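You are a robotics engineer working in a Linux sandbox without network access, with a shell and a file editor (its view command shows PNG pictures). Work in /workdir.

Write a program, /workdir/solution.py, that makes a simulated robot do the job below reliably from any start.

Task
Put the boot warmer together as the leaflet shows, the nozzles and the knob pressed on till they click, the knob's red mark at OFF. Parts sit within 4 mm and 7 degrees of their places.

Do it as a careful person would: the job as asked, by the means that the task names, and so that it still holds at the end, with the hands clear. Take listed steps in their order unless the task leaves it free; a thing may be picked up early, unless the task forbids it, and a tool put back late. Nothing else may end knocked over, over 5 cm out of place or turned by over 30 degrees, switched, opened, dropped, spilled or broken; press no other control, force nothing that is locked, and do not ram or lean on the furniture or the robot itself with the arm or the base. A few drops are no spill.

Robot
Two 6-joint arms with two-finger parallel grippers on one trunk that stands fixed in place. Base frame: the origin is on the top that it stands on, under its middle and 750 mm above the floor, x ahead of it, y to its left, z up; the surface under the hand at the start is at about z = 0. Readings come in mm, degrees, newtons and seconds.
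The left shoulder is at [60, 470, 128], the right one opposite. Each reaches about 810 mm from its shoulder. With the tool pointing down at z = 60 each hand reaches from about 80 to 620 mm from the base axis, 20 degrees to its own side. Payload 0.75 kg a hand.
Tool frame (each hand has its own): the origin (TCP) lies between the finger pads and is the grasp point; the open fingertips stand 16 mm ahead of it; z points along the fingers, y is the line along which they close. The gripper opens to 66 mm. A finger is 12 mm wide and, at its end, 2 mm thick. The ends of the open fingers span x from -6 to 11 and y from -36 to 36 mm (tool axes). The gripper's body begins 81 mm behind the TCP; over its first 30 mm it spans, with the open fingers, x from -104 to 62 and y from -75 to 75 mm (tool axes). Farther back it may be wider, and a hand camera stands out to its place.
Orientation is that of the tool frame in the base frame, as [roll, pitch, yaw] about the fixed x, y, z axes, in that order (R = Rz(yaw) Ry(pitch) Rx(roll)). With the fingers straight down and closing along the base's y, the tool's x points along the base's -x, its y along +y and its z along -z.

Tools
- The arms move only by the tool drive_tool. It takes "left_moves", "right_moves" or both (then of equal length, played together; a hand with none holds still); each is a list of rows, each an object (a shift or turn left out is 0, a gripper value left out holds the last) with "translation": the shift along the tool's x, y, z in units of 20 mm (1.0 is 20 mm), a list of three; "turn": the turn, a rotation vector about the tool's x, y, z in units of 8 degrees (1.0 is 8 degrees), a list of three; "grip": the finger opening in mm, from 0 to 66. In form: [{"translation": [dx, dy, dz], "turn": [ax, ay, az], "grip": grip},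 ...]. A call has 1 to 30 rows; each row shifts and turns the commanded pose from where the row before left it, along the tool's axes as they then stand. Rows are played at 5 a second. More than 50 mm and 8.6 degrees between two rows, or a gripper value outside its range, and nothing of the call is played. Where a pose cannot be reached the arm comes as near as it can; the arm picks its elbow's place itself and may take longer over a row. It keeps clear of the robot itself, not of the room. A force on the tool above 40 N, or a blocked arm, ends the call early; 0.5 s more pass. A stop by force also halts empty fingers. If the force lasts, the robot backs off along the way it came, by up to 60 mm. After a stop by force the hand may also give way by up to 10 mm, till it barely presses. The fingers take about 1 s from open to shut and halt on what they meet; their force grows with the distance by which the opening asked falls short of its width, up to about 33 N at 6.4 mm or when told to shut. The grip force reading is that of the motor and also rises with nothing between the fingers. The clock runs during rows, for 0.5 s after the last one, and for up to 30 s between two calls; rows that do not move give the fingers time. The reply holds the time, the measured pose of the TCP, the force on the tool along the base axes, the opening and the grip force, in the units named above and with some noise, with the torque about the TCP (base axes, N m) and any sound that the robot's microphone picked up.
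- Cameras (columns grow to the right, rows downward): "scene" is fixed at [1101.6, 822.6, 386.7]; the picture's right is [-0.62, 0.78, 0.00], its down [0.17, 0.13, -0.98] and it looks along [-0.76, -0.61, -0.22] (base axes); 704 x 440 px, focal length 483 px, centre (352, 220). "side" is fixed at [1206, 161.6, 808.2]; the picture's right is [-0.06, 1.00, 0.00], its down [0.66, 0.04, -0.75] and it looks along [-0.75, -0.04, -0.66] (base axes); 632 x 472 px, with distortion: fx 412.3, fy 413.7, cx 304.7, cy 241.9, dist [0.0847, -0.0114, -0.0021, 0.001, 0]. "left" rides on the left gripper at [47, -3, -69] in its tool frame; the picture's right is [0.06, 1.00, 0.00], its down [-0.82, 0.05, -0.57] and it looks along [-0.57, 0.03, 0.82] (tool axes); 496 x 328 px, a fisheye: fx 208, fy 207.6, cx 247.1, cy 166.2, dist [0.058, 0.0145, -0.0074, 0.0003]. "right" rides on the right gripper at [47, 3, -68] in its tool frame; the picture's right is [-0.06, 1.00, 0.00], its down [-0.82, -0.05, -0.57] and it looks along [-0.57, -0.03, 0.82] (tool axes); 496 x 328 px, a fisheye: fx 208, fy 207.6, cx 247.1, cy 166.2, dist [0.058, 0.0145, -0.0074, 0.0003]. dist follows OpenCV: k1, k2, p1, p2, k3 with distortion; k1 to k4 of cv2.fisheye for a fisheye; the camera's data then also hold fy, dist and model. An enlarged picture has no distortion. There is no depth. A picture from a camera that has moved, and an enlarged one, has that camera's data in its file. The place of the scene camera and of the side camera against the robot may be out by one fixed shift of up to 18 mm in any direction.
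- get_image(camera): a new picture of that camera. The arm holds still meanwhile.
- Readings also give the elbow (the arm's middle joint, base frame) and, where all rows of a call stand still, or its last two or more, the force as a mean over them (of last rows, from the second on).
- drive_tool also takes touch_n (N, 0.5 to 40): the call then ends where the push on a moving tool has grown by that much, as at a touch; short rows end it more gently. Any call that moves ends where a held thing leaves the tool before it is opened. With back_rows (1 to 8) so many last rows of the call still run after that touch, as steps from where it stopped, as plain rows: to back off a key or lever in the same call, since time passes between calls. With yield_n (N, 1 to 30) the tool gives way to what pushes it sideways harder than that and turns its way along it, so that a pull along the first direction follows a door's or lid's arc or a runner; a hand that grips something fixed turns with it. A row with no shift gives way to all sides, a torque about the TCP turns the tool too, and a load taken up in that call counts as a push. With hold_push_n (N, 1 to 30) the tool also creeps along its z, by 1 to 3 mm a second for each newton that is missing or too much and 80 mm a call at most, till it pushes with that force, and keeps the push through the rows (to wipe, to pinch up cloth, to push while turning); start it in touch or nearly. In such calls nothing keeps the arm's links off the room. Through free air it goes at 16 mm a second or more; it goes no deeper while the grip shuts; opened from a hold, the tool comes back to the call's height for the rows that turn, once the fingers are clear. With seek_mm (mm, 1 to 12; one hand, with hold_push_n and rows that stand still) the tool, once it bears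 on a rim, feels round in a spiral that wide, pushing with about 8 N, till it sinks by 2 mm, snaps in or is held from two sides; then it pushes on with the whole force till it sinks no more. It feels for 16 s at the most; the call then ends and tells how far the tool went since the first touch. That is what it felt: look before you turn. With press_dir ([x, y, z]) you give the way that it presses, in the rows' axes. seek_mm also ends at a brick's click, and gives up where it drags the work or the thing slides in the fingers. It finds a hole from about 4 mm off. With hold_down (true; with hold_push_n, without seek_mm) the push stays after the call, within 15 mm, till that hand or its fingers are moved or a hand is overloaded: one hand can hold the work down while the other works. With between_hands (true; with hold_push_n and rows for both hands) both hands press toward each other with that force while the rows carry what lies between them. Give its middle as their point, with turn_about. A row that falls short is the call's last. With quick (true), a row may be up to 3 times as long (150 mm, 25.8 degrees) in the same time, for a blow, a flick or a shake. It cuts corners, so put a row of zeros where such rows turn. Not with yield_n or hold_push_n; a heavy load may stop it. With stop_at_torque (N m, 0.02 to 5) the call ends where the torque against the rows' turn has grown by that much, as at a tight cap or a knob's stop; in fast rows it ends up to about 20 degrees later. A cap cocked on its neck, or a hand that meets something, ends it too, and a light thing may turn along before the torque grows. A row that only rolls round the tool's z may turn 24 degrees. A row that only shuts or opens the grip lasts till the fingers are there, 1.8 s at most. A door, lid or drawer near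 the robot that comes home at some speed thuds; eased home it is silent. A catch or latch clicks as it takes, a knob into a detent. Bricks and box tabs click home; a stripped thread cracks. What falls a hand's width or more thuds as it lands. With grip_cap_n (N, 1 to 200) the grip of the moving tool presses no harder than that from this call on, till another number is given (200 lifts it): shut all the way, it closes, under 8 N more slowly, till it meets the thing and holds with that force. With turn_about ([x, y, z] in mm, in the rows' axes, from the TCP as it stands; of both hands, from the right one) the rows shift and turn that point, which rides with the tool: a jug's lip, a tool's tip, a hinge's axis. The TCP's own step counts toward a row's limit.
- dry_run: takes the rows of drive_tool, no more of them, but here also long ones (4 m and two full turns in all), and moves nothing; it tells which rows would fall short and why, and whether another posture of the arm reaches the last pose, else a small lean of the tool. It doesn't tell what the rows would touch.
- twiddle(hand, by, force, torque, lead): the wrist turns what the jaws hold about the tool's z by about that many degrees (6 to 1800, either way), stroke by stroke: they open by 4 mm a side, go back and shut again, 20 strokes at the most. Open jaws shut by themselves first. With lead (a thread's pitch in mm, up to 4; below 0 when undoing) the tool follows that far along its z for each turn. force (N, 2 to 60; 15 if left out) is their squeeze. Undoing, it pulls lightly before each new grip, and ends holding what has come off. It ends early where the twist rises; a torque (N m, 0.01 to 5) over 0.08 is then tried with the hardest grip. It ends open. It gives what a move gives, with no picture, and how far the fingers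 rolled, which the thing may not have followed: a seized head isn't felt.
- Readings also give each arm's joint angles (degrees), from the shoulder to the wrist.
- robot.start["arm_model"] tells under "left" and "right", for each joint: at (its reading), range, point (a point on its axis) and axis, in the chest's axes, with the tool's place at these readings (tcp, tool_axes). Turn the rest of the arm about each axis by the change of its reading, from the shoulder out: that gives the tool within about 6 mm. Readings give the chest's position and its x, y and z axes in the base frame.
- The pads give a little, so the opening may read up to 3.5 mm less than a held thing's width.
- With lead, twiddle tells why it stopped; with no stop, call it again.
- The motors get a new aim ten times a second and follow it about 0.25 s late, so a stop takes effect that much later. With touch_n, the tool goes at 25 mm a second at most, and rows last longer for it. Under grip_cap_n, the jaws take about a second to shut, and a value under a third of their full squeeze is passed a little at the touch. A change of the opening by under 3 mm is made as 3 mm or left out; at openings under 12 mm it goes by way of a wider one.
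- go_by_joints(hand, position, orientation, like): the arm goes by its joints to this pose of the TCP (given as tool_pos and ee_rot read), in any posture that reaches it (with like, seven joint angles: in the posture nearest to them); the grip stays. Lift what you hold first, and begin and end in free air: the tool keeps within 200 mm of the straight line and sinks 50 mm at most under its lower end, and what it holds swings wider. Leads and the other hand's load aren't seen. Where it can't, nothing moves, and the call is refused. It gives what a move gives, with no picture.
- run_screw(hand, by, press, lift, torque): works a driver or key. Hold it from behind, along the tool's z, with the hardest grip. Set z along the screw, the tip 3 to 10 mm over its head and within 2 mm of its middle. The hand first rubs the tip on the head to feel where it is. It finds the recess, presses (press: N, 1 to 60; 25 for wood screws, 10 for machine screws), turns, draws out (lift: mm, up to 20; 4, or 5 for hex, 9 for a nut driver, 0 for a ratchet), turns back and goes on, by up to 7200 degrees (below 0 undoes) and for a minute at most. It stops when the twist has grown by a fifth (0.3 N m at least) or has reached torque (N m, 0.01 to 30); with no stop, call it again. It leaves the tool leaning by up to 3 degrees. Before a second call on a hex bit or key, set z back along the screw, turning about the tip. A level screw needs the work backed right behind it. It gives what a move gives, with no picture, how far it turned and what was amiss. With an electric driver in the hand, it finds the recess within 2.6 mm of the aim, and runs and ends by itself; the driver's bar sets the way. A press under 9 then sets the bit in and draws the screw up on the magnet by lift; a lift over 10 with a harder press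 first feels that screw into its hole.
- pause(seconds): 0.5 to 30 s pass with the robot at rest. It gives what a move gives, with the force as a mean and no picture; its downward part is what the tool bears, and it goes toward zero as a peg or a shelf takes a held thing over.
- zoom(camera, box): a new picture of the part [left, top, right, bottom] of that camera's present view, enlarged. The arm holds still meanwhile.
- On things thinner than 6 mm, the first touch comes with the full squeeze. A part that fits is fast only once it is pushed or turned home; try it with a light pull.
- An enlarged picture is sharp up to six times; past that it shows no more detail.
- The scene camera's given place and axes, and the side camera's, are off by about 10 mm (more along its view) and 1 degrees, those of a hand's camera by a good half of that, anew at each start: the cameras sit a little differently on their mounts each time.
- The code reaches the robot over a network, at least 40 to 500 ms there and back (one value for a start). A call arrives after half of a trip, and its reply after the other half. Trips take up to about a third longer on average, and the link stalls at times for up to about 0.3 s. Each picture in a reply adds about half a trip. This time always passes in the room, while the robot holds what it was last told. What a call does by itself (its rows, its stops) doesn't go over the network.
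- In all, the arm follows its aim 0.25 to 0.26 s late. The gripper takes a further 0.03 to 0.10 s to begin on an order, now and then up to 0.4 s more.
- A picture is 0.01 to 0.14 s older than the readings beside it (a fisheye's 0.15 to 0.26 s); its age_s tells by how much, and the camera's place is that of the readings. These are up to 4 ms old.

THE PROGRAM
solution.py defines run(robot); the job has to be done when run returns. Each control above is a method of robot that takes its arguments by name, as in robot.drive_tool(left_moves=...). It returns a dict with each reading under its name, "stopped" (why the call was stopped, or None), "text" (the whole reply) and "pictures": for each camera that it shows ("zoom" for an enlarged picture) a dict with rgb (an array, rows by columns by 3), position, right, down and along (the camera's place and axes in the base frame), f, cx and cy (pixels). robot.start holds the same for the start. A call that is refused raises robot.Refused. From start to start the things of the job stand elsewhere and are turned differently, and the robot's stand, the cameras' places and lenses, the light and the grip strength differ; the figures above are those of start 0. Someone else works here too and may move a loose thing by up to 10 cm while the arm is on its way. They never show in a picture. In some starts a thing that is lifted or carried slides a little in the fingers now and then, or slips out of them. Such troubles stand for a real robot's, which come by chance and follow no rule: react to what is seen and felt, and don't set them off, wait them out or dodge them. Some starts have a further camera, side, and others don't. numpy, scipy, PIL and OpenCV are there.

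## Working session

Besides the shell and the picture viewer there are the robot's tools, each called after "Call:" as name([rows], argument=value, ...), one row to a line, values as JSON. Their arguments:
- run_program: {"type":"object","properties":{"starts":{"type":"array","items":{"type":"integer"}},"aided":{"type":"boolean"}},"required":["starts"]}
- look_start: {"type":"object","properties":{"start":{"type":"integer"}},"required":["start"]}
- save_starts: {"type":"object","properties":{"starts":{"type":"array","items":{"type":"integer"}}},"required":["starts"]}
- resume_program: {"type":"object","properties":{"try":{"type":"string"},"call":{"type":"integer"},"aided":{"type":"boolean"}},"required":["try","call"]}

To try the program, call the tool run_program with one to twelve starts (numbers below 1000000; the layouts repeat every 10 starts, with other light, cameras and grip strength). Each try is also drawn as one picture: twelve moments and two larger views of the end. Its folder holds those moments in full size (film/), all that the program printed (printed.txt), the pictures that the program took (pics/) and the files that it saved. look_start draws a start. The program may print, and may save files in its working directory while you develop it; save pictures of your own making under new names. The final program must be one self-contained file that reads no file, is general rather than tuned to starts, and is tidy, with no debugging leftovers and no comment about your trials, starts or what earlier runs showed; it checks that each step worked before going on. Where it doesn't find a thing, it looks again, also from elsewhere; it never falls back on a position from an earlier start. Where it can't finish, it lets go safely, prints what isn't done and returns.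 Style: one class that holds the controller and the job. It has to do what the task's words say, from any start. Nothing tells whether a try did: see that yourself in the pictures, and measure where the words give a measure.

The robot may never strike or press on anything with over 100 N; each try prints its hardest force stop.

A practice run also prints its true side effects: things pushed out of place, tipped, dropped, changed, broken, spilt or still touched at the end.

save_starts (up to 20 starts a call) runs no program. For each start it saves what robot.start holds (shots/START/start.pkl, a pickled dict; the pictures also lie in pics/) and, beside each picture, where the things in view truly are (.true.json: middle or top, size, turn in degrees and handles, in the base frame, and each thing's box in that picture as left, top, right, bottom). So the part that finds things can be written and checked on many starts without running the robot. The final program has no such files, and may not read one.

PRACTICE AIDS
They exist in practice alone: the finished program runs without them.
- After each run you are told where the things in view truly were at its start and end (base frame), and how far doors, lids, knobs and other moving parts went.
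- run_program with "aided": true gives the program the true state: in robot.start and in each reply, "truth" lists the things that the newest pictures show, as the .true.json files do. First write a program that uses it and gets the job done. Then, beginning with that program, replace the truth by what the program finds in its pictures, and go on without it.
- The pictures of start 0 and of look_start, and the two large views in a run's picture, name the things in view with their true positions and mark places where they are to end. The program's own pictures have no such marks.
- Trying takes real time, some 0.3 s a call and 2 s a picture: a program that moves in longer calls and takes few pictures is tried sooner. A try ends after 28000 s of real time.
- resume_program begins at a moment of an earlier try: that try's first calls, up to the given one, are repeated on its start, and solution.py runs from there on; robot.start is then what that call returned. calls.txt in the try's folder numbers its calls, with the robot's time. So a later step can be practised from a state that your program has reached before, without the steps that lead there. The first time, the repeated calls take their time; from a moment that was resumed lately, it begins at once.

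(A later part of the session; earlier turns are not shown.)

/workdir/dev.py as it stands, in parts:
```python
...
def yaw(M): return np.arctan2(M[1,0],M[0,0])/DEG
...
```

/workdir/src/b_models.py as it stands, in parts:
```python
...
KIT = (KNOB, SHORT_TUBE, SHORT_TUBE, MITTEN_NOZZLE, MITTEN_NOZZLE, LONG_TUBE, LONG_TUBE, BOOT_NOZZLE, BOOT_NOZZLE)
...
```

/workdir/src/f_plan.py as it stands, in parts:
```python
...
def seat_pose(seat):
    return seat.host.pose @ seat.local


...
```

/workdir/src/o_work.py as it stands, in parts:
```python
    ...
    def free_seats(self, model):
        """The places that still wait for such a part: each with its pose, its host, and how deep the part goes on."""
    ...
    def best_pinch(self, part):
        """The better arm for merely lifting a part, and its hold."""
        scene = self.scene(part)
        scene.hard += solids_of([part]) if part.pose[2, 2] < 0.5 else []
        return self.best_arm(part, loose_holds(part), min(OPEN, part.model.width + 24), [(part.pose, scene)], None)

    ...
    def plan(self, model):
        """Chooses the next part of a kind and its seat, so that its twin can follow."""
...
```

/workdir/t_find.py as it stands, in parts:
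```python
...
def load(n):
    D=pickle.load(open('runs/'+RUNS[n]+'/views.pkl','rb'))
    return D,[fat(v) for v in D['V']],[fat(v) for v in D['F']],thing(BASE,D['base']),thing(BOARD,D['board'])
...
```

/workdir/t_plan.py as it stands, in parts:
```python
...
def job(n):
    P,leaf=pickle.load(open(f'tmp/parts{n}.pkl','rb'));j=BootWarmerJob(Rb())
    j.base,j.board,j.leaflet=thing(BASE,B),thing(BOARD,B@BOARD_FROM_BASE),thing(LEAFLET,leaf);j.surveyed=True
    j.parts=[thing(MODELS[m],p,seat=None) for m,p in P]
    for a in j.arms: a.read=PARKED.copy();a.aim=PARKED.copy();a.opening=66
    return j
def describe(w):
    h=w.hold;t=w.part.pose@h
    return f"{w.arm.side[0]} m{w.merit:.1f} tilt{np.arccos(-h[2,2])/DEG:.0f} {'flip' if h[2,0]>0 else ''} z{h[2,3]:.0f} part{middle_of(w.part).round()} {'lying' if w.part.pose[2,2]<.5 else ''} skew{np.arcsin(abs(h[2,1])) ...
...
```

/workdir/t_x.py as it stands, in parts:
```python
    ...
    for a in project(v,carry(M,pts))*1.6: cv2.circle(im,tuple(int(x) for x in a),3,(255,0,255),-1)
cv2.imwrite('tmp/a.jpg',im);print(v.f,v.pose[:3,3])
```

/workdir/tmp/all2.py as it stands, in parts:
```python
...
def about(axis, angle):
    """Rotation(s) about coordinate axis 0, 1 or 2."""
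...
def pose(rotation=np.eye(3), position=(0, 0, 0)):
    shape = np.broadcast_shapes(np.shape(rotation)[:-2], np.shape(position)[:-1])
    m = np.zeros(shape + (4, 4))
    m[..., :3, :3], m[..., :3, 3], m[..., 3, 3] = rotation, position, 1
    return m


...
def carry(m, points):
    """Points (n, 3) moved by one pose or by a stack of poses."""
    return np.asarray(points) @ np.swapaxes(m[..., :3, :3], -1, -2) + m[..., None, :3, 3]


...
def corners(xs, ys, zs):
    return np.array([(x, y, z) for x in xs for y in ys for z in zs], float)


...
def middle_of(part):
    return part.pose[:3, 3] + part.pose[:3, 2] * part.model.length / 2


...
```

```bash
cd /workdir && cat src/n_survey.py src/o_work.py x_log.py x_dev.py x4.py dev.py
```

```text
    # ------------------------------------------------------------ finding things

    def floor(self, places):
        """The height of what things rest on at these places (x, y)."""
        return BOARD_TOP * (clearance(solids_of([self.board]), np.c_[places, np.full(len(places), 4.0)], 1.0) < 0)

    def fixed_views(self, camera):
        """A fixed camera's views of the two halves of the workplace."""
        views = [self.look(camera, point, 240) for point in carry(self.base.pose, [(-230, 20, 50), (200, 20, 50)])]
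        return [view for view in views if view]

    def align_fixed(self, camera, views, spread, blurs, needed):
        """Corrects a fixed camera's pose by all that is known, and tells whether that fitted."""
        things = [t for t in self.furniture() + self.parts if t is not self.leaflet]
        fit = views and self.register(views, things, self.base.pose, spread, blurs, needed)
        if fit:
            self.fixed[camera] = inverse(fit.motion) @ self.fixed[camera]
        return bool(fit)

    def find_leaflet(self, wide, views):
        behind = carry(self.base.pose, [(0, 300, 100)])[0]
        for _ in range(4):
            found = [(0, None)]
            for at in sweep(wide, LEAFLET, 0, behind, 8):
                fit = full_fit(wide + views, [thing(LEAFLET, at)], at, level_spread(12), solids_of([self.base]))
                found.append((fit.score * min(1, fit.count / 200), fit.motion @ at))
            score, at = max(found, key=lambda f: f[0])
            if score > 0.56:
                self.leaflet = thing(LEAFLET, at)
                return
            view = self.look_from_elsewhere(self.arms[1], behind, 450, wide)
            wide = wide + [view] if view else wide
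        raise Trouble("the leaflet was not found")

    def missing(self):
        wanted = list(KIT)
        for part in self.parts:
            del wanted[[model is part.model for model in wanted].index(True)]
        return wanted

    def weigh(self, views, part, reach):
        """Fits a resting part to the views, and notes how well they bear it out."""
        others = self.solids_but(part, self.board)
        fit = refit(views, part, resting_spread(part, reach), others)
        part.pose = fit.pose
        part.merit = fit.score + likeness(views, part.model, middle_of(part)[None], part.pose[None, :3, 2], 2.5,
                                          others)[0]
        return part

    def search(self, views):
        """Looks in the views for the parts whose places are not known."""
        taken = self.solids_but(self.board)
        places = carry(self.base.pose, corners(np.arange(-530, 460, 10), np.arange(-170, 310, 10), (12,)))
        places, found = places[clearance(taken, places) > 8][:, :2], []
        for model in {model.name: model for model in self.missing()}.values():
            for at in likely_poses(views, model, places, self.floor, taken):
                found.append(self.weigh(views, thing(model, at, seat=None), 4))
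                if at[2, 2] < 0.5:
                    found.append(self.weigh(views, end_for_end(found[-1]), 4))
        for part in sorted(found, key=lambda part: -part.merit):
            if part.merit > 0.88 and any(model is part.model for model in self.missing()) and \
                    not clashes(part, self.solids_but(self.board)):
                self.parts.append(part)
                if part.model is KNOB:
                    part.pose = part.pose @ pose(about(2, mark_angle(views, part, taken)[0]))
        for view in views:
            view.maps.clear()

    def survey(self):
        """Finds the base, the leaflet and the parts, and how the cameras truly sit."""
        views, wide, halves = self.get_bearings(), [], {}
        for camera in list(self.fixed):
            own = [self.look(camera, carry(self.base.pose, [(0, 100, 50)])[0], 480)] + self.fixed_views(camera)
            if own[0] and self.align_fixed(camera, own, spread_of(22, (1, 1, 2.5)), (16, 8, 4, 2.5), 0.4):
                wide.append(own[0])
                halves[camera] = own[1:]
        self.find_leaflet(wide, views)
        self.search(views + sum(halves.values(), []))
        self.fixed = {camera: self.fixed[camera] for camera, own in halves.items()
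                      if self.align_fixed(camera, own, spread_of(3, 0.5), (5, 2.5), 0.5)}
        self.surveyed = True

    # ------------------------------------------------------------ planning

    def free_seats(self, model):
        """The places that still wait for such a part: each with its pose, its host, and how deep the part goes on."""
        if model is KNOB:
            seats = [Record(host=self.base, local=pose(about(2, np.pi / 2), SHAFT + (KNOB_SEAT,)),
                            depth=SHAFT_TOP - KNOB_SEAT)]
        elif not model.clicks:
            seats = [Record(host=self.base, local=shift(socket + (SOCKET_FLOOR,)), depth=SOCKET_TOP - SOCKET_FLOOR)
                     for socket in (INNER_SOCKETS if model is SHORT_TUBE else OUTER_SOCKETS)]
        else:
            tube = SHORT_TUBE if model is MITTEN_NOZZLE else LONG_TUBE
            seats = [Record(host=part, local=shift((tube.length - SPIGOT) * UP), depth=SPIGOT)
                     for part in self.parts if part.model is tube and part.seat]
        return [seat for seat in seats if not any(
            part.seat and part.seat.host is seat.host and np.allclose(part.seat.local, seat.local)
            for part in self.parts)]

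    def scene(self, part, seat=None):
        """What the hand has to mind at a part's resting place, or at its seat."""
        lying = [other for other in self.parts if other is not part and other.pose[2, 2] < 0.5]
        ground = self.base if seat else self.board
        solids = solids_of([ground])
        return Record(floor=solids[:1], soft=solids_of(lying),
                      hard=self.solids_but(part, ground, *lying) + solids[1:] + KEEP_OUT)

    def best_way(self, part, seat):
        """The better arm for taking a part straight to a seat, and its hold."""
        stations = [(part.pose, self.scene(part)), (seat_pose(seat), self.scene(part, seat))]
        return self.best_arm(part, firm_holds(part.model), spread_for(part.model), stations, seat)

    def best_pinch(self, part):
        """The better arm for merely lifting a part, and its hold."""
        scene = self.scene(part)
        scene.hard += solids_of([part]) if part.pose[2, 2] < 0.5 else []
        return self.best_arm(part, loose_holds(part), min(OPEN, part.model.width + 24), [(part.pose, scene)], None)

    def best_arm(self, part, choices, opening, stations, seat):
        ways = [(*best_hold(arm.shoulder, choices, opening, stations, part.model is KNOB), arm) for arm in self.arms]
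        merit, hold, arm = max(ways, key=lambda way: way[0])
        return Record(merit=merit, hold=hold, opening=opening, arm=arm, part=part, seat=seat)

    def plan(self, model):
        """Chooses the next part of a kind and its seat, so that its twin can follow."""
        loose, seats = [part for part in self.parts if part.model is model and not part.seat], self.free_seats(model)
        ways = [self.best_way(part, seat) for part in loose for seat in seats]
        for way in ways:
            way.outlook, was = 1.1 * max(way.merit, -30), way.part.pose
            if len(loose) > 1 and np.isfinite(way.merit):
                way.part.pose = seat_pose(way.seat)
                way.outlook += max(-12, self.best_way(loose[way.part is loose[0]], seats[way.seat is seats[0]]).merit)
                way.part.pose = was
        return max(ways, key=lambda way: way.outlook)

    # ------------------------------------------------------------ handling

    def grip(self, arm, opening):
        return self.send(arm, [arm.aim], opening)

    def close_view(self, arm, part):
        return self.look(arm.side, middle_of(part), max(45.0, 0.7 * part.model.length))

    def pick(self, arm, part, hold):
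        """Comes up to a part, makes sure of its place, grips it and lifts it."""
        model = part.model
        self.call_up(arm)
        self.go(arm, posture(arm.shoulder, part.pose @ hold @ shift(-STANDOFF * UP)), spread_for(model))
        view = self.close_view(arm, part)
        fit = refit([view], part, resting_spread(part, 4), self.solids_but(part, self.board), (24, 12, 6, 3))
        self.note("pick", [view], thing(model, fit.pose), fit)
        if fit.score < 0.45:
            raise Trouble("the %s is no longer where it was" % model.name)
        part.pose, goal = fit.pose, fit.pose @ hold
        if model is KNOB:
            part.pose = part.pose @ pose(about(2, mark_angle([view], part, [])[0]))
        self.glide(arm, goal @ shift(-25 * UP))
        self.settle(arm, goal @ shift(-25 * UP), 1.2)
        self.glide(arm, goal, 5)
        self.settle(arm, goal, 1.5, 1.5)
        self.grip(arm, 0)
        if not -5.5 < arm.opening - model.width < 3:
            raise Trouble("the fingers did not close on the %s" % model.name)
        arm.held, arm.grasp = part, inverse(self.tool(arm)) @ part.pose
        arm.grasp[1, 3] -= carry(arm.grasp, [hold[:3, 3]])[0, 1]
        self.glide(arm, shift(LIFT * UP) @ self.tool(arm), 5)
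        self.check_hold(arm)

    def check_hold(self, arm, view=None):
        """Finds in the hand's picture how the part lies between the fingers."""
        part = arm.held
        part.pose = self.tool(arm) @ arm.grasp
        view = view or self.close_view(arm, part)
        frame = self.tool(arm)
        fit = full_fit([view], [part], frame, spread_of((3, 1, 3), (2, 5, 2)), (), (24, 12, 6, 3))
        self.note("hold", [view], thing(part.model, fit.motion @ part.pose), fit)
        if fit.score < 0.4:
            raise Trouble("the %s is not in the hand as it should be" % part.model.name)
        part.pose = fit.motion @ part.pose
        if part.model is KNOB:
            part.pose = part.pose @ pose(about(2, mark_angle([view], part, [])[0]))
        arm.grasp = inverse(frame) @ part.pose

    def sight_seat(self, arm, seat):
        """Measures, with all cameras that can see it, where the held part is against its seat."""
        part = arm.held
        mouth = seat_pose(seat) @ shift(seat.depth * UP)
        view = self.look(arm.side, mouth[:3, 3] + 22 * UP, 75)
        self.check_hold(arm, view)
        fit = self.register([view], [seat.host], mouth, spread_of(3, 0.5), (24, 12, 6, 3), 0.4)
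        if not fit:
            raise Trouble("the place for the %s is not to be seen" % part.model.name)
        part.pose = inverse(fit.motion) @ part.pose
        self.note("hand", [view], part, fit, seat)
        views = [view]
        for camera in self.fixed:
            view = self.look(camera, mouth[:3, 3] + 20 * UP, 70)
            if view and self.register([view], [seat.host], mouth, spread_of(1.5, 0.05), (6, 3)):
                views.append(view)
        fit = fine_fit(views, [part], part.pose, spread_of(1.5, (1.5, 1.5, 0.01)), self.solids_but(part))
        part.pose = fit.motion @ part.pose
        self.note("joint", views, part, fit, seat)
        return inverse(self.tool(arm)) @ part.pose

    def push(self, arm, goal, forces):
        """Presses straight down, with one force after another, on whatever keeps the tool from the goal."""
        q = posture(arm.shoulder, goal)
        yielding = -jacobian(arm.shoulder, q)[2] / STIFFNESS
        return self.send(arm, q - arm.offsets + friction(arm.shoulder, q)[0] + np.outer(forces, yielding))

    def put_on(self, arm, seat):
        """Brings the held part over its seat, lowers it into place and presses it home."""
        part, target = arm.held, seat_pose(seat)
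        grasp = inverse(arm.grasp)[None]
        merits = ease(arm.shoulder, target @ AZIMUTHS @ grasp, spread_for(part.model), self.scene(part, seat))
        azimuth = 0 if part.model is KNOB else merits.argmax()
        if np.isfinite(merits[azimuth]):
            target = target @ AZIMUTHS[azimuth]
        else:
            raise Trouble("the hand cannot set the %s down as it holds it" % part.model.name)
        self.go(arm, posture(arm.shoulder, shift((seat.depth + 30) * UP) @ target @ grasp[0]))
        self.glide(arm, shift((seat.depth + 12) * UP) @ target @ grasp[0])
        for height in (6, 3):
            grasp = self.sight_seat(arm, seat)
            goal = target @ inverse(grasp)
            self.settle(arm, shift((seat.depth + height) * UP) @ goal, 0.5, 1.5, grasp[:3, 3])
        self.note("above", goal=goal, arm=arm, grasp=grasp)
        self.glide(arm, goal, 2.5, free=False)
        self.note("down", goal=goal, arm=arm, grasp=grasp)
        for force in (4, 8, 12, 16, 20, 24, 28) if part.model.clicks else (4, 8):
            told = self.push(arm, goal, [force - 2, force, force])
            self.note("push %d" % force, goal=goal, arm=arm, grasp=grasp, told=told)
            if "click" in told:
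                break
        self.push(arm, self.tool(arm), [force / 2, 0, 0])
        self.note("eased", goal=goal, arm=arm, grasp=grasp)
        self.grip(arm, spread_for(part.model))
        arm.held, part.pose, part.seat = None, target, seat
        self.glide(arm, self.tool(arm) @ shift(-STANDOFF * UP))
        self.check_seated(arm, part)

    def check_seated(self, arm, part):
        mouth = seat_pose(part.seat) @ shift(part.seat.depth * UP)
        views = [self.look(camera, middle_of(part) - 15 * UP, max(70.0, 0.7 * part.model.length))
                 for camera in (arm.side, *self.fixed)]
        views = [view for view in views if view and self.register(
            [view], [part.seat.host], mouth, *((spread_of(3, 0.5), (16, 8, 4)) if view.arm else
                                               (spread_of(1.5, 0.05), (6, 3))))]
        fit = refit(views, part, spread_of((2, 2, 6), (2, 2, 0.01)), self.solids_but(part), (12, 6, 3))
        part.pose = fit.pose
        self.note("seated", views, part, fit, part.seat)

    def assemble(self):
        for model in KIT:
            way = self.plan(model)
            self.note("plan", way=way)
            self.pick(way.arm, way.part, way.hold)
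            self.put_on(way.arm, way.seat)
import pickle,time
np.set_printoptions(precision=2,suppress=True,linewidth=170)
class Spy:
    def __init__(s,rb): s.rb=rb;s.start=rb.start;s.Refused=rb.Refused;s.log=[('start',{},rb.start)];s.truth=rb.start.get('truth')
    def __getattr__(s,name):
        def call(**kw):
            r=getattr(s.rb,name)(**kw);s.log.append((name,kw,r));return r
        return call
    def save(s):
        pickle.dump(s.log,open('log.pkl','wb'))
def slim(v):
    d={k:x for k,x in vars(v).items() if k not in('layers','maps')};return Record(**d)
def draw(v,things,others=(),s=1,col=(255,0,255),im=None):
    if im is None: im=cv2.resize(v.rgb[:,:,::-1],None,fx=s,fy=s,interpolation=cv2.INTER_CUBIC)
    X,u,n=visible_edges(v,things,others,6)
    for a in (u+0.5)*s-0.5: cv2.circle(im,(int(round(a[0]*8)),int(round(a[1]*8))),5,col,-1,cv2.LINE_AA,3)
    return im
class Dev(BootWarmerJob):
    count=0
    def say(self,*a):
        print(len(self.robot.log)-1,'%.0f'%self.reply['t'],*a,file=self.out,flush=True)
    def note(self,tag,views=(),part=None,fit=None,seat=None,**k):
        o=''
        if fit: o+=' score %.2f n%d'%(fit.score,fit.count)
        if fit and tag in('pick','hold','joint','seated'):
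            c=middle_of(part);o+=' moved %s %s'%(carry(fit.motion,[c])[0]-c,turn_of(fit.motion[:3,:3])/DEG)
        if seat:
            r=inverse(seat_pose(seat))@part.pose;o+=' vs seat %s lean %s'%(r[:3,3],r[:2,2]/DEG)+(' yaw %.1f'%(np.arctan2(r[1,0],r[0,0])/DEG) if part.model is KNOB else '')
        if 'goal' in k:
            a=k['arm'];g=gap(k['goal']@k['grasp'],self.tool(a)@k['grasp']);o+=' off %s %s F %s op %.1f'%(g[:3],g[3:]/DEG,a.force,a.opening)
        if 'told' in k: o+=' '+' | '.join(l for l in k['told'].split('\n') if any(w in l for w in('sound','click','hear','micro')))
        if 'way' in k:
            w=k['way'];h=w.hold
            o+=' %s %s m%.1f'%(w.part.model.name,w.arm.side,w.merit)+('' if h is None else ' tilt%.0f %s z%.0f at %s'%(np.arccos(-h[2,2])/DEG,'flip' if h[2,0]>0 else '',h[2,3],middle_of(w.part).round()))
        if 'text' in k: o+=' '+str(k['text'])
        if views: o+=' #%d'%self.count
        for v in views:
            im=draw(v,[part],self.solids_but(part,*[p for p in self.parts if p.model is part.model and np.linalg.norm(middle_of(p)-middle_of(part))<30]))
            if seat: im=draw(v,[seat.host],solids_of([part]),col=(0,255,255),im=im)
            cv2.putText(im,'%d %s'%(self.count,tag),(4,20),0,0.7,(0,0,255),2)
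            cv2.imwrite('n%03d.jpg'%self.count,im);self.count+=1
        self.say(tag+o)
    def keep(self,name):
        st={k:v for k,v in vars(self).items() if k not in('robot','reply','lenses','out','sightings')};st['sightings']=[]
        pickle.dump(st,open(name,'wb'));self.say('KEPT',name)
    def restore(self,path):
        st=pickle.load(open(path,'rb'));models={m.name:m for m in KIT+(BASE,BOARD,LEAFLET)}
        self.__dict__.update(st)
        for t in self.furniture()+self.parts: t.model=models[t.model.name]
def run(robot):
    import traceback
    rb=Spy(robot);j=Dev(rb);j.out=open('dev.txt','w')
    try:
        j.survey();j.say([(p.model.name[:5],round(float(p.merit),2)) for p in j.parts],list(j.fixed));j.keep('s0.pkl')
        j.assemble()
    except Exception: print(traceback.format_exc()[-900:])
    finally:
        for name,kw,r in rb.log[1:]: r.pop('pictures',None)
        rb.save()
import sys,pickle,time,json,glob,os
sys.path.insert(0,'/workdir')
_src=''.join(open(_f).read() for _f in sorted(glob.glob('/workdir/src/*.py')));_f='/workdir/tmp/all%d.py'%(os.getpid()%4);open(_f,'w').write(_src);exec(compile(_src,_f,'exec'))
np.set_printoptions(precision=2,suppress=True,linewidth=170)
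from mont import sheet
B=pose(about(2,45*DEG),[442,53,9])
def draw(v,things,others=(),s=2,col=(255,0,255),im=None):
    if im is None: im=cv2.resize(v.rgb[:,:,::-1],None,fx=s,fy=s,interpolation=cv2.INTER_CUBIC)
    if things:
        X,u,n=visible_edges(v,things,others,4)
        for a in (u+0.5)*s-0.5: cv2.circle(im,(int(round(a[0]*8)),int(round(a[1]*8))),5,col,-1,cv2.LINE_AA,3)
    return im
def flat(p):
    p=dict(p)
    if 'dist' in p:
        K=np.array([[p['f'],0,p['cx']],[0,p.get('fy',p['f']),p['cy']],[0,0,1]]);K2=K.copy();K2[1,1]=p['f']
        p['rgb']=cv2.undistort(p['rgb'],K,p['dist'],None,K2)
    return p
def yaw(M): return np.arctan2(M[1,0],M[0,0])/DEG
def slim(v):
    d={k:x for k,x in vars(v).items() if k not in('layers','maps')};return Record(**d)
```

```bash
cd /workdir && cat runs/017*/dev.txt | sed -n 85,200p | cut -c1-170; ls runs; cat t_plan.py allplan.sh; ls shots tmp | head -80
```

```text
266 561 push 8 off [-0.39  0.65  4.61] [ 0.32 -0.46  0.48] F [-0.6 -1.9 10.4] op 39.3 
267 562 push 12 off [-0.57  0.54  3.9 ] [ 0.14 -0.3   0.42] F [-0.5 -3.5 11.2] op 39.3 
268 564 push 16 off [-0.39  0.83 -0.32] [-0.07 -0.09  0.3 ] F [-0.7 -1.7 17.5] op 39.3 heard: snap
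269 565 push 20 off [-0.45  0.76 -0.32] [-0.18  0.02  0.41] F [ 0.1 -1.3 22. ] op 39.3 
270 567 push 24 off [-1.07  0.27 -1.53] [-0.34  0.24  0.4 ] F [-0.1  1.  22.9] op 39.6 
271 568 push 28 off [-0.91 -0.01 -2.24] [-0.48  0.33  0.52] F [ 0.9  1.2 24.8] op 39.3 
272 569 eased off [-1.46  0.23 -2.04] [-0.76  0.23  0.85] F [ 0.4  1.5 -1.2] op 38.9
277 574 seated score 0.70 n365 moved [-0.45 -0.04 -4.76] [-0.04 -0.02  0.  ] vs seat [-0.17  0.4  -4.76] lean [0.03 0.03] #71
277 574 plan long tube left m-1.2 tilt45  z75 at [ 313. -158.   92.]
282 602 pick score 0.77 n126 moved [-3.5  -1.01  4.37] [-0.34  0.28  0.  ] #74
290 616 hold score 0.77 n88 moved [0.01 0.21 0.39] [-0.08  0.   -0.  ] #75
294 628 hold score 0.92 n82 moved [-0.76  0.51  0.6 ] [-0.19  0.16  0.07] #76
294 628 hand score 0.70 n176 vs seat [ 0.87 -0.91 39.26] lean [ 0.29 -0.22] #77
296 628 joint score 0.79 n256 moved [-0.38 -0.7  -1.64] [-0.12 -0.1   0.  ] vs seat [ 0.08 -1.35 37.63] lean [ 0.31 -0.07] #78
303 639 hold score 0.93 n84 moved [0.4  0.19 0.02] [-0.2  -0.08 -0.03] #81
303 639 hand score 0.70 n175 vs seat [ 0.95  0.88 34.38] lean [ 0.32 -0.58] #82
305 639 joint score 0.80 n257 moved [-0.44 -0.92 -1.86] [-0.02 -0.12 -0.  ] vs seat [ 0.08  0.4  32.52] lean [ 0.25 -0.48] #83
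311 650 above off [ 0.23  0.13 25.93] [ 0.02 -0.    0.31] F [ 3.5 -1.1  0.2] op 30.0
312 654 down off [-0.12 -1.56  1.61] [-0.43  0.17  0.14] F [-0.7 -1.  -1.8] op 30.0
313 655 push 4 off [ 0.28 -1.26  1.33] [-0.29  0.04  0.11] F [-0.5  0.   1.6] op 30.0 
314 656 push 8 off [ 0.19 -1.46  1.14] [-0.56 -0.19  0.09] F [ 4.2 -1.3 10. ] op 30.0 
315 658 eased off [-0.02 -1.49  1.54] [-0.58 -0.17  0.04] F [ 0.5  0.6 -0.8] op 30.0
320 662 seated score 0.66 n497 moved [ 0.14 -0.53  0.63] [0.09 0.11 0.  ] vs seat [-0.3  -0.27  0.63] lean [ 0.01 -0.14] #86
320 662 plan long tube right m-2.6 tilt55  z75 at [590.  35.  83.]
324 684 pick score 0.77 n143 moved [-0.27  1.02  0.74] [-0.37  0.3   0.  ] #89
332 699 hold score 0.70 n129 moved [ 0.4   0.95 -0.48] [ 0.09 -0.87 -0.02] #90
336 713 hold score 0.88 n85 moved [-0.46 -0.3   2.53] [-0.07  0.24  0.  ] #91
336 713 hand score 0.73 n190 vs seat [-4.03 -0.67 37.09] lean [0.75 0.03] #92
338 713 joint score 0.74 n275 moved [ 0.06 -0.2  -1.03] [ 0.29 -0.75  0.  ] vs seat [-3.09 -1.32 36.05] lean [0.02 0.37] #93
345 724 hold score 0.87 n86 moved [-0.33 -0.19 -0.3 ] [-0.07 -0.17  0.  ] #96
345 724 hand score 0.73 n185 vs seat [-1.81  0.63 30.89] lean [ 0.33 -0.41] #97
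347 724 joint score 0.81 n272 moved [-0.1  -0.15 -0.87] [ 0.27 -0.73 -0.  ] vs seat [-0.99  0.13 30.02] lean [-0.37 -0.08] #98
353 735 above off [ 0.12 -0.14 32.03] [ 0.3  -0.13  0.01] F [-0.7 -1.5 -1.1] op 30.0
354 739 down off [0.17 0.71 3.07] [ 0.17 -0.14  0.03] F [-0.4 -0.5 -2. ] op 30.0
355 740 push 4 off [0.39 0.84 3.17] [ 0.41 -0.08 -0.2 ] F [ 0.  -0.7  0.5] op 30.0 
356 742 push 8 off [0.11 0.25 1.97] [ 0.41  0.06 -0.33] F [-0.2  0.1  5. ] op 30.0 
357 743 eased off [0.48 0.37 2.67] [ 0.35  0.01 -0.46] F [ 0.7 -1.3 -2.1] op 30.0
362 747 seated score 0.70 n521 moved [-1.62 -0.7   1.53] [-0.18  1.1  -0.  ] vs seat [-2.95  1.63  1.52] lean [ 0.9  -0.66] #101
362 747 plan boot nozzle left m-1.2 tilt45  z42 at [652. 206.  43.]
366 769 pick score 0.77 n178 moved [-2.06 -0.29 -0.67] [-0.28  0.45 -0.  ] #104
375 786 hold score 0.69 n154 moved [ 0.5   1.   -0.74] [0.11 0.15 0.03] #105
378 796 hold score 0.75 n102 moved [ 0.   -0.8   0.29] [-0.17 -0.14 -0.01] #106
378 796 hand score 0.64 n62 vs seat [ 1.55  0.98 34.49] lean [-0.4  -0.43] #107
380 796 joint score 0.68 n331 moved [ 0.47 -0.77 -0.87] [ 0.39 -0.51  0.  ] vs seat [ 2.48  1.13 33.63] lean [-0.5  -1.06] #108
387 807 hold score 0.79 n100 moved [-0.11 -0.    0.32] [ 0.02 -0.16 -0.  ] #111
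387 807 hand score 0.66 n55 vs seat [-0.65  0.9  26.15] lean [0.14 0.89] #112
389 807 joint score 0.74 n328 moved [ 0.39 -0.48 -0.35] [ 0.29 -0.04 -0.  ] vs seat [-0.13  0.97 25.8 ] lean [0.31 0.65] #113
395 818 above off [-0.75  0.41 21.66] [ 0.39  0.48 -0.12] F [-1.5  1.7 -1.9] op 47.9
396 821 down off [ 1.36 -0.55  4.91] [-0.07 -0.77 -0.05] F [ 1.1 -0.5  3.8] op 47.2
397 822 push 4 off [ 0.22 -0.39  4.29] [-0.04 -0.47 -0.13] F [ 1.6 -1.3  7.7] op 47.2 
398 824 push 8 off [-0.06 -0.28  4.06] [-0.03 -0.39 -0.21] F [ 1.1 -0.5 12.2] op 47.2 
399 825 push 12 off [-0.06 -0.49  3.54] [-0.14 -0.29 -0.22] F [ 2.1 -3.1 17.7] op 47.2 
400 826 push 16 off [-0.43 -0.27  2.71] [-0.11 -0.12 -0.33] F [ 0.5 -0.9 17. ] op 47.2 
401 828 push 20 off [-1.4   0.57 -1.23] [ 0.32  0.4  -0.13] F [-1.4  0.1 19.9] op 47.2 heard: snap
402 829 push 24 off [-1.15  0.3  -1.33] [ 0.27  0.33 -0.14] F [ 1.6 -1.6 23.9] op 47.2 
403 830 push 28 off [-0.91  0.31 -1.54] [ 0.3   0.26 -0.21] F [ 1.3 -1.6 29.4] op 47.2 
404 832 eased off [-1.58  1.58 -0.52] [ 0.43  0.4  -0.13] F [ 0.1 -0.4 -0.9] op 47.2
409 836 seated score 0.66 n413 moved [ 0.89  0.08 -2.53] [ 0.07 -0.34 -0.  ] vs seat [ 0.69  0.84 -2.53] lean [-0.19 -0.29] #116
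409 836 plan boot nozzle right m-1.5 tilt45  z42 at [ 292. -256.   25.]
413 852 pick score 0.79 n196 moved [0.31 1.49 0.21] [-1.31 -0.02 -0.03] #119
427 877 hold score 0.78 n169 moved [-0.24  0.24 -0.18] [0.12 0.01 0.23] #120
431 890 hold score 0.85 n90 moved [-0.25  0.34 -0.8 ] [ 0.09 -0.4   0.01] #121
431 890 hand score 0.71 n80 vs seat [ 0.29 -1.67 27.55] lean [ 0.16 -0.02] #122
433 890 joint score 0.71 n331 moved [ 0.03  0.51 -0.04] [-0.29 -0.48  0.01] vs seat [ 0.57 -1.31 27.52] lean [-0.34  0.23] #123
439 899 hold score 0.85 n89 moved [-0.17 -0.14 -0.08] [ 0.24 -0.08 -0.  ] #126
439 899 hand score 0.70 n77 vs seat [-0.71 -0.36 26.03] lean [ 0.35 -0.66] #127
441 899 joint score 0.67 n324 moved [-0.3   0.54  0.25] [-0.44 -0.79  0.  ] vs seat [-0.58 -0.06 26.29] lean [-0.47 -0.29] #128
447 910 above off [-0.25  0.49 22.  ] [ 0.54 -0.42  0.08] F [ 0.1 -0.8 -1.8] op 48.2
448 913 down off [1.46 1.   5.8 ] [ 0.6  -0.33  0.  ] F [0.6 2.7 4.2] op 48.2
449 914 push 4 off [1.15 0.27 5.69] [ 0.56 -0.31 -0.01] F [2.  2.8 9.5] op 48.2 
450 916 push 8 off [ 0.59 -0.13  5.49] [ 0.42 -0.22  0.01] F [ 0.9  1.2 12.8] op 48.2 
451 917 push 12 off [-0.14  0.24  5.29] [ 0.53 -0.05  0.02] F [ 0.9  1.2 13.1] op 48.2 
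452 918 push 16 off [-0.11 -0.16  4.79] [ 0.39 -0.08  0.03] F [ 0.4  1.8 16.6] op 48.2 
453 920 push 20 off [-0.8  -0.78  2.  ] [ 0.08  0.19 -0.02] F [ 1.3  2.4 17.9] op 48.2 
454 921 push 24 off [-0.22 -1.08 -0.21] [-0.21 -0.05  0.16] F [ 2.2  3.9 27.1] op 48.2 heard: snap
455 922 push 28 off [-0.71 -0.77 -0.6 ] [-0.19 -0.08  0.02] F [ 1.2  1.7 29.2] op 47.9 
456 924 eased off [-0.59 -1.52 -0.5 ] [-0.25  0.19  0.04] F [-0.3 -0.1 -2.1] op 47.9
461 928 seated score 0.70 n418 moved [-0.45 -0.22 -3.88] [ 0.4  -0.69 -0.01] vs seat [-0.02  0.   -3.88] lean [-0.66 -0.46] #131
002_start4
003_start6
004_start8
005_start8
006_start8
007_start8
008_start8
009_start3
010_start3
011_start3
012_start0
012_start1
012_start12
012_start3
012_start4
012_start5
012_start6
012_start7
012_start8
012_start9
013_start0
013_start1
013_start4
014_start5
014_start8
014_start9
015_start9
016_start9
017_start12
from dev import *
MODELS={m.name:m for m in KIT}
class Rb:
    start=pickle.load(open('shots/3/start.pkl','rb'))
def job(n):
    P,leaf=pickle.load(open(f'tmp/parts{n}.pkl','rb'));j=BootWarmerJob(Rb())
    j.base,j.board,j.leaflet=thing(BASE,B),thing(BOARD,B@BOARD_FROM_BASE),thing(LEAFLET,leaf);j.surveyed=True
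    j.parts=[thing(MODELS[m],p,seat=None) for m,p in P]
    for a in j.arms: a.read=PARKED.copy();a.aim=PARKED.copy();a.opening=66
    return j
def describe(w):
    h=w.hold;t=w.part.pose@h
    return f"{w.arm.side[0]} m{w.merit:.1f} tilt{np.arccos(-h[2,2])/DEG:.0f} {'flip' if h[2,0]>0 else ''} z{h[2,3]:.0f} part{middle_of(w.part).round()} {'lying' if w.part.pose[2,2]<.5 else ''} skew{np.arcsin(abs(h[2,1]))/DEG:.0f} seat{seat_pose(w.seat)[:2,3].round() if w.seat else ''} q{(posture(w.arm.shoulder,t)/DEG).round()[1:]}"
if __name__=='__main__':
  for n in map(int,sys.argv[1:]):
    j=job(n);print('==',n)
    for m in KIT:
        t=time.time();w=j.plan(m)
        if np.isfinite(w.merit): print(m.name[:5],describe(w),f'{time.time()-t:.0f}s');p,s=w.part,w.seat
        else: p=[p for p in j.parts if p.model is m and not p.seat][0];s=j.free_seats(m)[0];print(m.name[:5],'NO WAY',middle_of(p).round(),p.pose[:3,2])
        if w.merit<-5:
            t=time.time();w=j.best_pinch(p);print('   NO pinch:',describe(w) if np.isfinite(w.merit) else 'none',f'{time.time()-t:.0f}s')
        p.seat=s;p.pose=seat_pose(s)
(python3 t_plan.py 0 1 12 4 3 > tmp/o1 2>&1 &  python3 t_plan.py 5 7 8 9 6 > tmp/o2 2>&1; wait); cat tmp/o1 tmp/o2 | sed 's/\.\([] ]\)/\1/g; s/  */ /g' | grep -e == -e NO -e 'm-[5-9]' -e '[0-9][0-9]s$' -e Error
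shots:
0
1
10
11
12
13
14
15
16
18
19
3
4
5
6
7
8
9

tmp:
G.pkl
a.jpg
all0.py
all1.py
all2.py
all3.py
b.jpg
o1
o2
parts0.pkl
parts1.pkl
parts12.pkl
parts3.pkl
parts4.pkl
parts5.pkl
parts6.pkl
parts7.pkl
parts8.pkl
parts9.pkl
poses.pkl
poses2.pkl
prep0.pkl
prep1.pkl
prep12.pkl
prep3.pkl
prep4.pkl
prep5.pkl
prep6.pkl
prep7.pkl
prep8.pkl
prep9.pkl
scene_a.jpg
scene_b.jpg
scene_c.jpg
side_a.jpg
side_b.jpg
side_c.jpg
```

View /workdir/start0/pics/000_side.png

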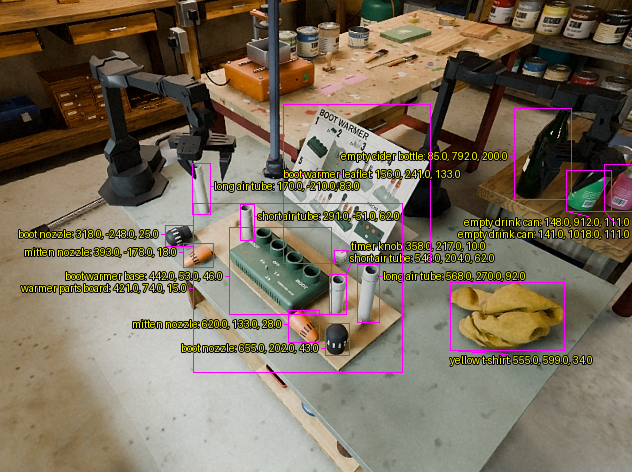

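```bash
cd /workdir && cat > t_map.py <<'E'
from t_plan import *
def top(j,n,sc=0.55):
    W,H=int(900*sc),int(1200*sc);im=np.full((H,W,3),255,np.uint8)
    px=lambda p:np.round(np.c_[(np.atleast_2d(p)[:,0]+30)*sc,(600-np.atleast_2d(p)[:,1])*sc]).astype(np.int32)
    def poly(p,c,fill=True):
        h=cv2.convexHull(px(p));cv2.fillConvexPoly(im,h,c) if fill else cv2.polylines(im,[h],True,c)
    poly(carry(j.board.pose,corners((-300,300),(-110,110),(0,))),(170,210,235))
    poly(carry(j.base.pose,corners((-130,130),(-70,70),(0,))),(80,130,60))
    poly(carry(j.leaflet.pose,corners((-210,210),(-96,97),(0,))),(220,220,220))
    cv2.polylines(im,[px(carry(j.leaflet.pose,[(-211,55,0),(211,55,0)]))],False,(0,0,0),2)
    for x in(-250,-180,180,250): cv2.circle(im,tuple(px(carry(j.board.pose,[(x,3,0)]))[0].tolist()),6,(90,120,150),-1)
    cv2.polylines(im,[px(carry(B,[(-700,-150,0),(700,-150,0)]))],False,(0,0,255))
    for p in j.parts:
        poly(carry(p.pose,p.model.skin),{'pale':(150,150,150),'orange':(0,120,255),'dark':(30,30,30)}[p.model.tint])
        cv2.circle(im,tuple(px(p.pose[:3,3])[0].tolist()),2,(255,0,255),-1)
        if p.pose[2,2]>.5 and 'tube' in p.model.name: cv2.putText(im,p.model.name[0],tuple((px(p.pose[:3,3])[0]+(8,0)).tolist()),0,.4,(255,0,0))
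    for a in j.arms:
        cv2.circle(im,tuple(px(a.shoulder)[0].tolist()),8,(255,0,0),-1)
        for r in(600,700,780): cv2.circle(im,tuple(px(a.shoulder)[0].tolist()),int(r*sc),(255,200,200))
    cv2.putText(im,str(n),(W-40,30),0,1,(0,0,0),2);return im
if __name__=='__main__':
    ims=[top(job(int(n)),n) for n in sys.argv[1:]]
    cv2.imwrite('tmp/a.jpg',np.hstack([im[20:520] for im in ims]))
E
python3 t_map.py 3 5 6 7; python3 - <<'E'
import sys;sys.path.insert(0,'/workdir')
from t_plan import *
for n in (0,1,12,3,4,5,6,7,8,9):
    j=job(n);print(n,'leaf',j.leaflet.pose[:2,3].round(),round(yaw(j.leaflet.pose)))
E
cat shots/3/pics/000_side.true.json | head -c 1500
```

```text
0 leaf [156. 241.] 42
1 leaf [191. 264.] 37
12 leaf [222. 285.] 48
3 leaf [177. 235.] 30
4 leaf [184. 241.] 45
5 leaf [185. 269.] 36
6 leaf [216. 279.] 45
7 leaf [204. 270.] 55
8 leaf [150. 260.] 35
9 leaf [144. 257.] 43
{"time_s": 0.0, "things": [{"name": "long air tube", "centre": [157.0, -204.0, 18.0], "size": [37.0, 37.0, 165.0], "yaw": 143.0, "tilt": 89, "foot_top_z": [-3.0, 38.0], "box": [224, 115, 286, 161]}, {"name": "short air tube", "centre": [263.0, 55.0, 62.0], "size": [37.0, 37.0, 105.0], "yaw": 157.0, "tilt": 0, "foot_top_z": [9.0, 114.0], "box": [361, 139, 382, 183]}, {"name": "short air tube", "centre": [584.0, 35.0, 53.0], "size": [37.0, 37.0, 105.0], "yaw": -81.0, "tilt": 0, "foot_top_z": [0.0, 105.0], "box": [356, 279, 380, 320]}, {"name": "long air tube", "centre": [682.0, 134.0, 83.0], "size": [37.0, 37.0, 165.0], "yaw": -64.0, "tilt": 0, "foot_top_z": [0.0, 165.0], "box": [414, 318, 457, 374]}, {"name": "boot nozzle", "centre": [229.0, -238.0, 25.0], "size": [50.0, 50.0, 67.0], "yaw": 176.0, "tilt": 90, "foot_top_z": [-5.0, 56.0], "box": [220, 147, 253, 171]}, {"name": "mitten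 nozzle", "centre": [360.0, -108.0, 28.0], "size": [41.0, 41.0, 74.0], "yaw": 117.0, "tilt": 101, "foot_top_z": [-6.0, 61.0], "box": [274, 188, 308, 222]}, {"name": "mitten nozzle", "centre": [545.0, 206.0, 46.0], "size": [41.0, 41.0, 74.0], "yaw": -156.0, "tilt": 0, "foot_top_z": [9.0, 83.0], "box": [444, 270, 472, 303]}, {"name": "boot nozzle", "centre": [744.0, 189.0, 25.0], "size": [50.0, 50.0, 67.0], "yaw": -45.0, "tilt": 90, "foot_top_z": [-6.0, 56.0], "box": [443, 375, 490, 423]}, {"name": "timer knob", "centre": [490.0, 246.0, 19.0], "size": [32.0, 32.0, 20.0], "yaw": 10.0, "tilt": 0, "foot_
```

View /workdir/tmp/a.jpg

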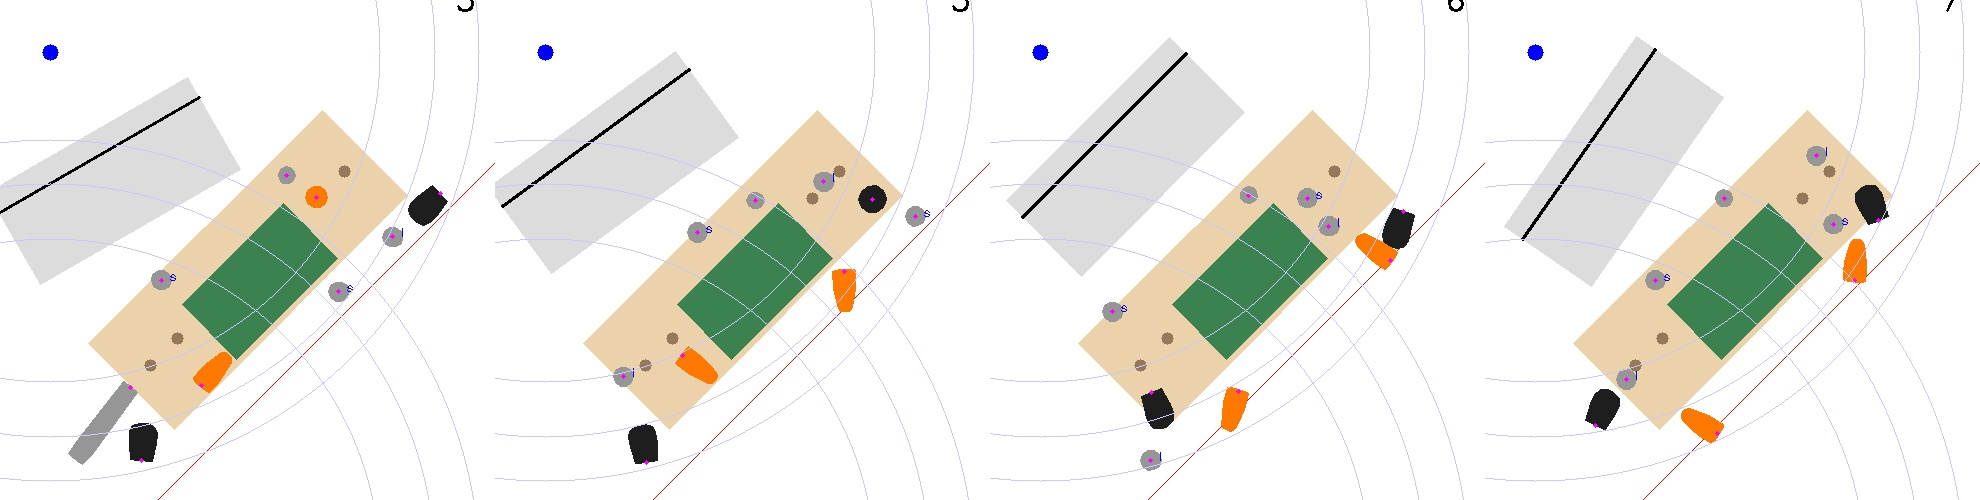

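```bash
cd /workdir && cat > t_noleaf.py <<'E'
from t_plan import *
for n in map(int,sys.argv[1:]):
    j=job(n);print('==',n);j.leaflet.pose=pose(about(2,0),(0,200,0))
    for m in KIT:
        t=time.time();w=j.plan(m)
        if np.isfinite(w.merit): print(m.name[:5],describe(w),f'{time.time()-t:.0f}s');p,s=w.part,w.seat
        else: p=[p for p in j.parts if p.model is m and not p.seat][0];s=j.free_seats(m)[0];print(m.name[:5],'NO WAY',middle_of(p).round(),p.pose[:3,2])
        if w.merit<-5:
            t=time.time();w=j.best_pinch(p);print('   NO pinch:',describe(w) if np.isfinite(w.merit) else 'none',f'{time.time()-t:.0f}s')
        p.seat=s;p.pose=seat_pose(s)
E
nproc; (python3 t_noleaf.py 3 5 0 > tmp/o1 2>&1 &  python3 t_noleaf.py 6 7 > tmp/o2 2>&1; wait); cat tmp/o1 tmp/o2 | sed 's/\.\([] ]\)/\1/g; s/  */ /g' | grep -e == -e NO -e 'm-[4-9]' -e Error; python3 -c "
import pickle
s=pickle.load(open('shots/3/start.pkl','rb'));print(s['arm_model']['left']['range'])"; ls runs/016_start9; grep -o '"name": "boot warmer leaflet[^}]*' shots/3/pics/000_side.true.json
```

```text
2
== 3
boot NO WAY [745 189 25] [-0.71 -0.7 -0 ]
 NO pinch: l m-6.6 tilt65 z47 part[745 189 25] lying skew27 seat q[ 60 42 22 32 116] 0s
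== 5
knob l m-4.0 tilt25 z23 part[443 200 19] skew0 seat[469 26] q[ 24 100 -30 50 86] 1s
short NO WAY [734 171 52] [-0 -0 1]
 NO pinch: l m-3.7 tilt55 z101 part[734 171 52] skew0 seat q[ 54 44 -13 28 15] 0s
mitte NO WAY [605 35 19] [ 0.03 -0.98 -0.17]
 NO pinch: r m-5.6 tilt55 flip z52 part[605 35 19] lying skew24 seat q[ 60 46 40 28 -60] 2s
== 0
 NO pinch: l m-4.2 tilt115 z26 part[621 133 28] lying skew14 seat q[ 55 40 14 65 -77] 3s
== 6
knob l m-7.1 tilt15 flip z22 part[440 210 19] skew0 seat[469 26] q[38 72 2 85 8] 2s
 NO pinch: l m-1.0 tilt5 z23 part[440 210 19] skew0 seat q[25 94 -1 57 10] 0s
mitte NO WAY [668 111 19] [-0.81 0.57 -0.17]
 NO pinch: none 1s
boot NO WAY [711 147 24] [-0.31 -0.95 0 ]
 NO pinch: none 1s
== 7
mitte r m-4.3 tilt95 z18 part[ 361 -205 19] lying skew0 seat[400 50] q[ 19 105 -7 56 -103] 2s
mitte NO WAY [644 92 19] [ 0.08 0.98 -0.19]
 NO pinch: none 1s
[[-175.0, 175.0], [-104.0, 70.0], [0.0, 0.0], [2.0, 178.0], [-175.0, 175.0], [-105.0, 126.0], [-175.0, 175.0]]
calls.txt
film
film.png
pics
printed.txt
solution.py
"name": "boot warmer leaflet", "centre": [177.0, 235.0, 133.0], "size": [420.0, 193.0, 265.0], "yaw": 30.0, "tilt": 0, "foot_top_z": [0.0, 265.0], "box": [360, -9, 592, 236]
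```

```bash
cd /workdir && head -3 runs/017*/dev.txt | cut -c1-200; ls runs/016_start9/pics runs/016_start9/film | head -40; cat runs/016_start9/printed.txt | head -20; python3 - <<'E'
import cv2,numpy as np
ims=[]
for n,c in((3,'scene'),(5,'scene'),(7,'scene'),(3,'left'),(5,'left'),(7,'left')):
    im=cv2.imread(f'/workdir/shots/{n}/pics/000_{c}.png');ims.append(cv2.resize(im,(600,380)))
cv2.imwrite('/workdir/tmp/a.jpg',np.vstack([np.hstack(ims[:3]),np.hstack(ims[3:])]))
E
```

```text
61 155 [('mitte', 1.71), ('boot ', 1.55), ('knob', 1.43), ('short', 1.42), ('short', 1.32), ('mitte', 1.29), ('boot ', 1.27), ('long ', 1.22), ('long ', 1.21)] ['scene', 'side']
61 155 KEPT s0.pkl
61 155 plan knob left m-2.2 tilt15  z22 at [356. 216.  11.]
runs/016_start9/film:
00_0s.png
01_0s.png
02_9s.png
03_9s.png
04_15s.png
05_15s.png
06_21s.png
07_21s.png
08_26s.png
09_26s.png
10_30s.png
11_30s.png

runs/016_start9/pics:
000_left.json
000_left.png
000_right.json
000_right.png
000_scene.json
000_scene.png
000_side.json
000_side.png
005_zoom.json
005_zoom.png
008_zoom.json
008_zoom.png
010_zoom.json
010_zoom.png
012_zoom.json
012_zoom.png
015_zoom.json
015_zoom.png
017_zoom.json
017_zoom.png
019_zoom.json
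019_zoom.png
022_zoom.json
022_zoom.png
024_zoom.json
30 31.36384325191714 [ 4.2 -4.4  2.8] None None []
32 31.634324374906665 [ 1.4 -1.5  1.5] None None 
34 33.23539033879172 [-2.   2.4 -1.8] None None 
36 35.991439853635065 [ 1.4 -2.   1. ] None None 
38 37.9221972264699 [ 1.6 -0.5  1.2] None None 
40 41.265899125009554 [ 4.9 -4.8  1.4] None None 
42 41.27223811704473 [-2.   3.  -0.4] None None 
44 42.614279045352085 [-1.7  2.  -1.5] None None 
46 45.77014567617043 [0.  1.2 0. ] None None 
Traceback (most recent call last):
  File "solution.py", line 1469, in run
    q[1]=a*DEG;j.follow(arm,between(j.joints(arm),q,10))
               ~~~~~~~~^^^^^^^^^^^^^^^^^^^^^^^^^^^^^^^^^
  File "solution.py", line 915, in follow
    told = self.send(arm, np.vstack([path + sag + way * slack, path[-1] + sag[-1]]), grip)
  File "solution.py", line 901, in send
```

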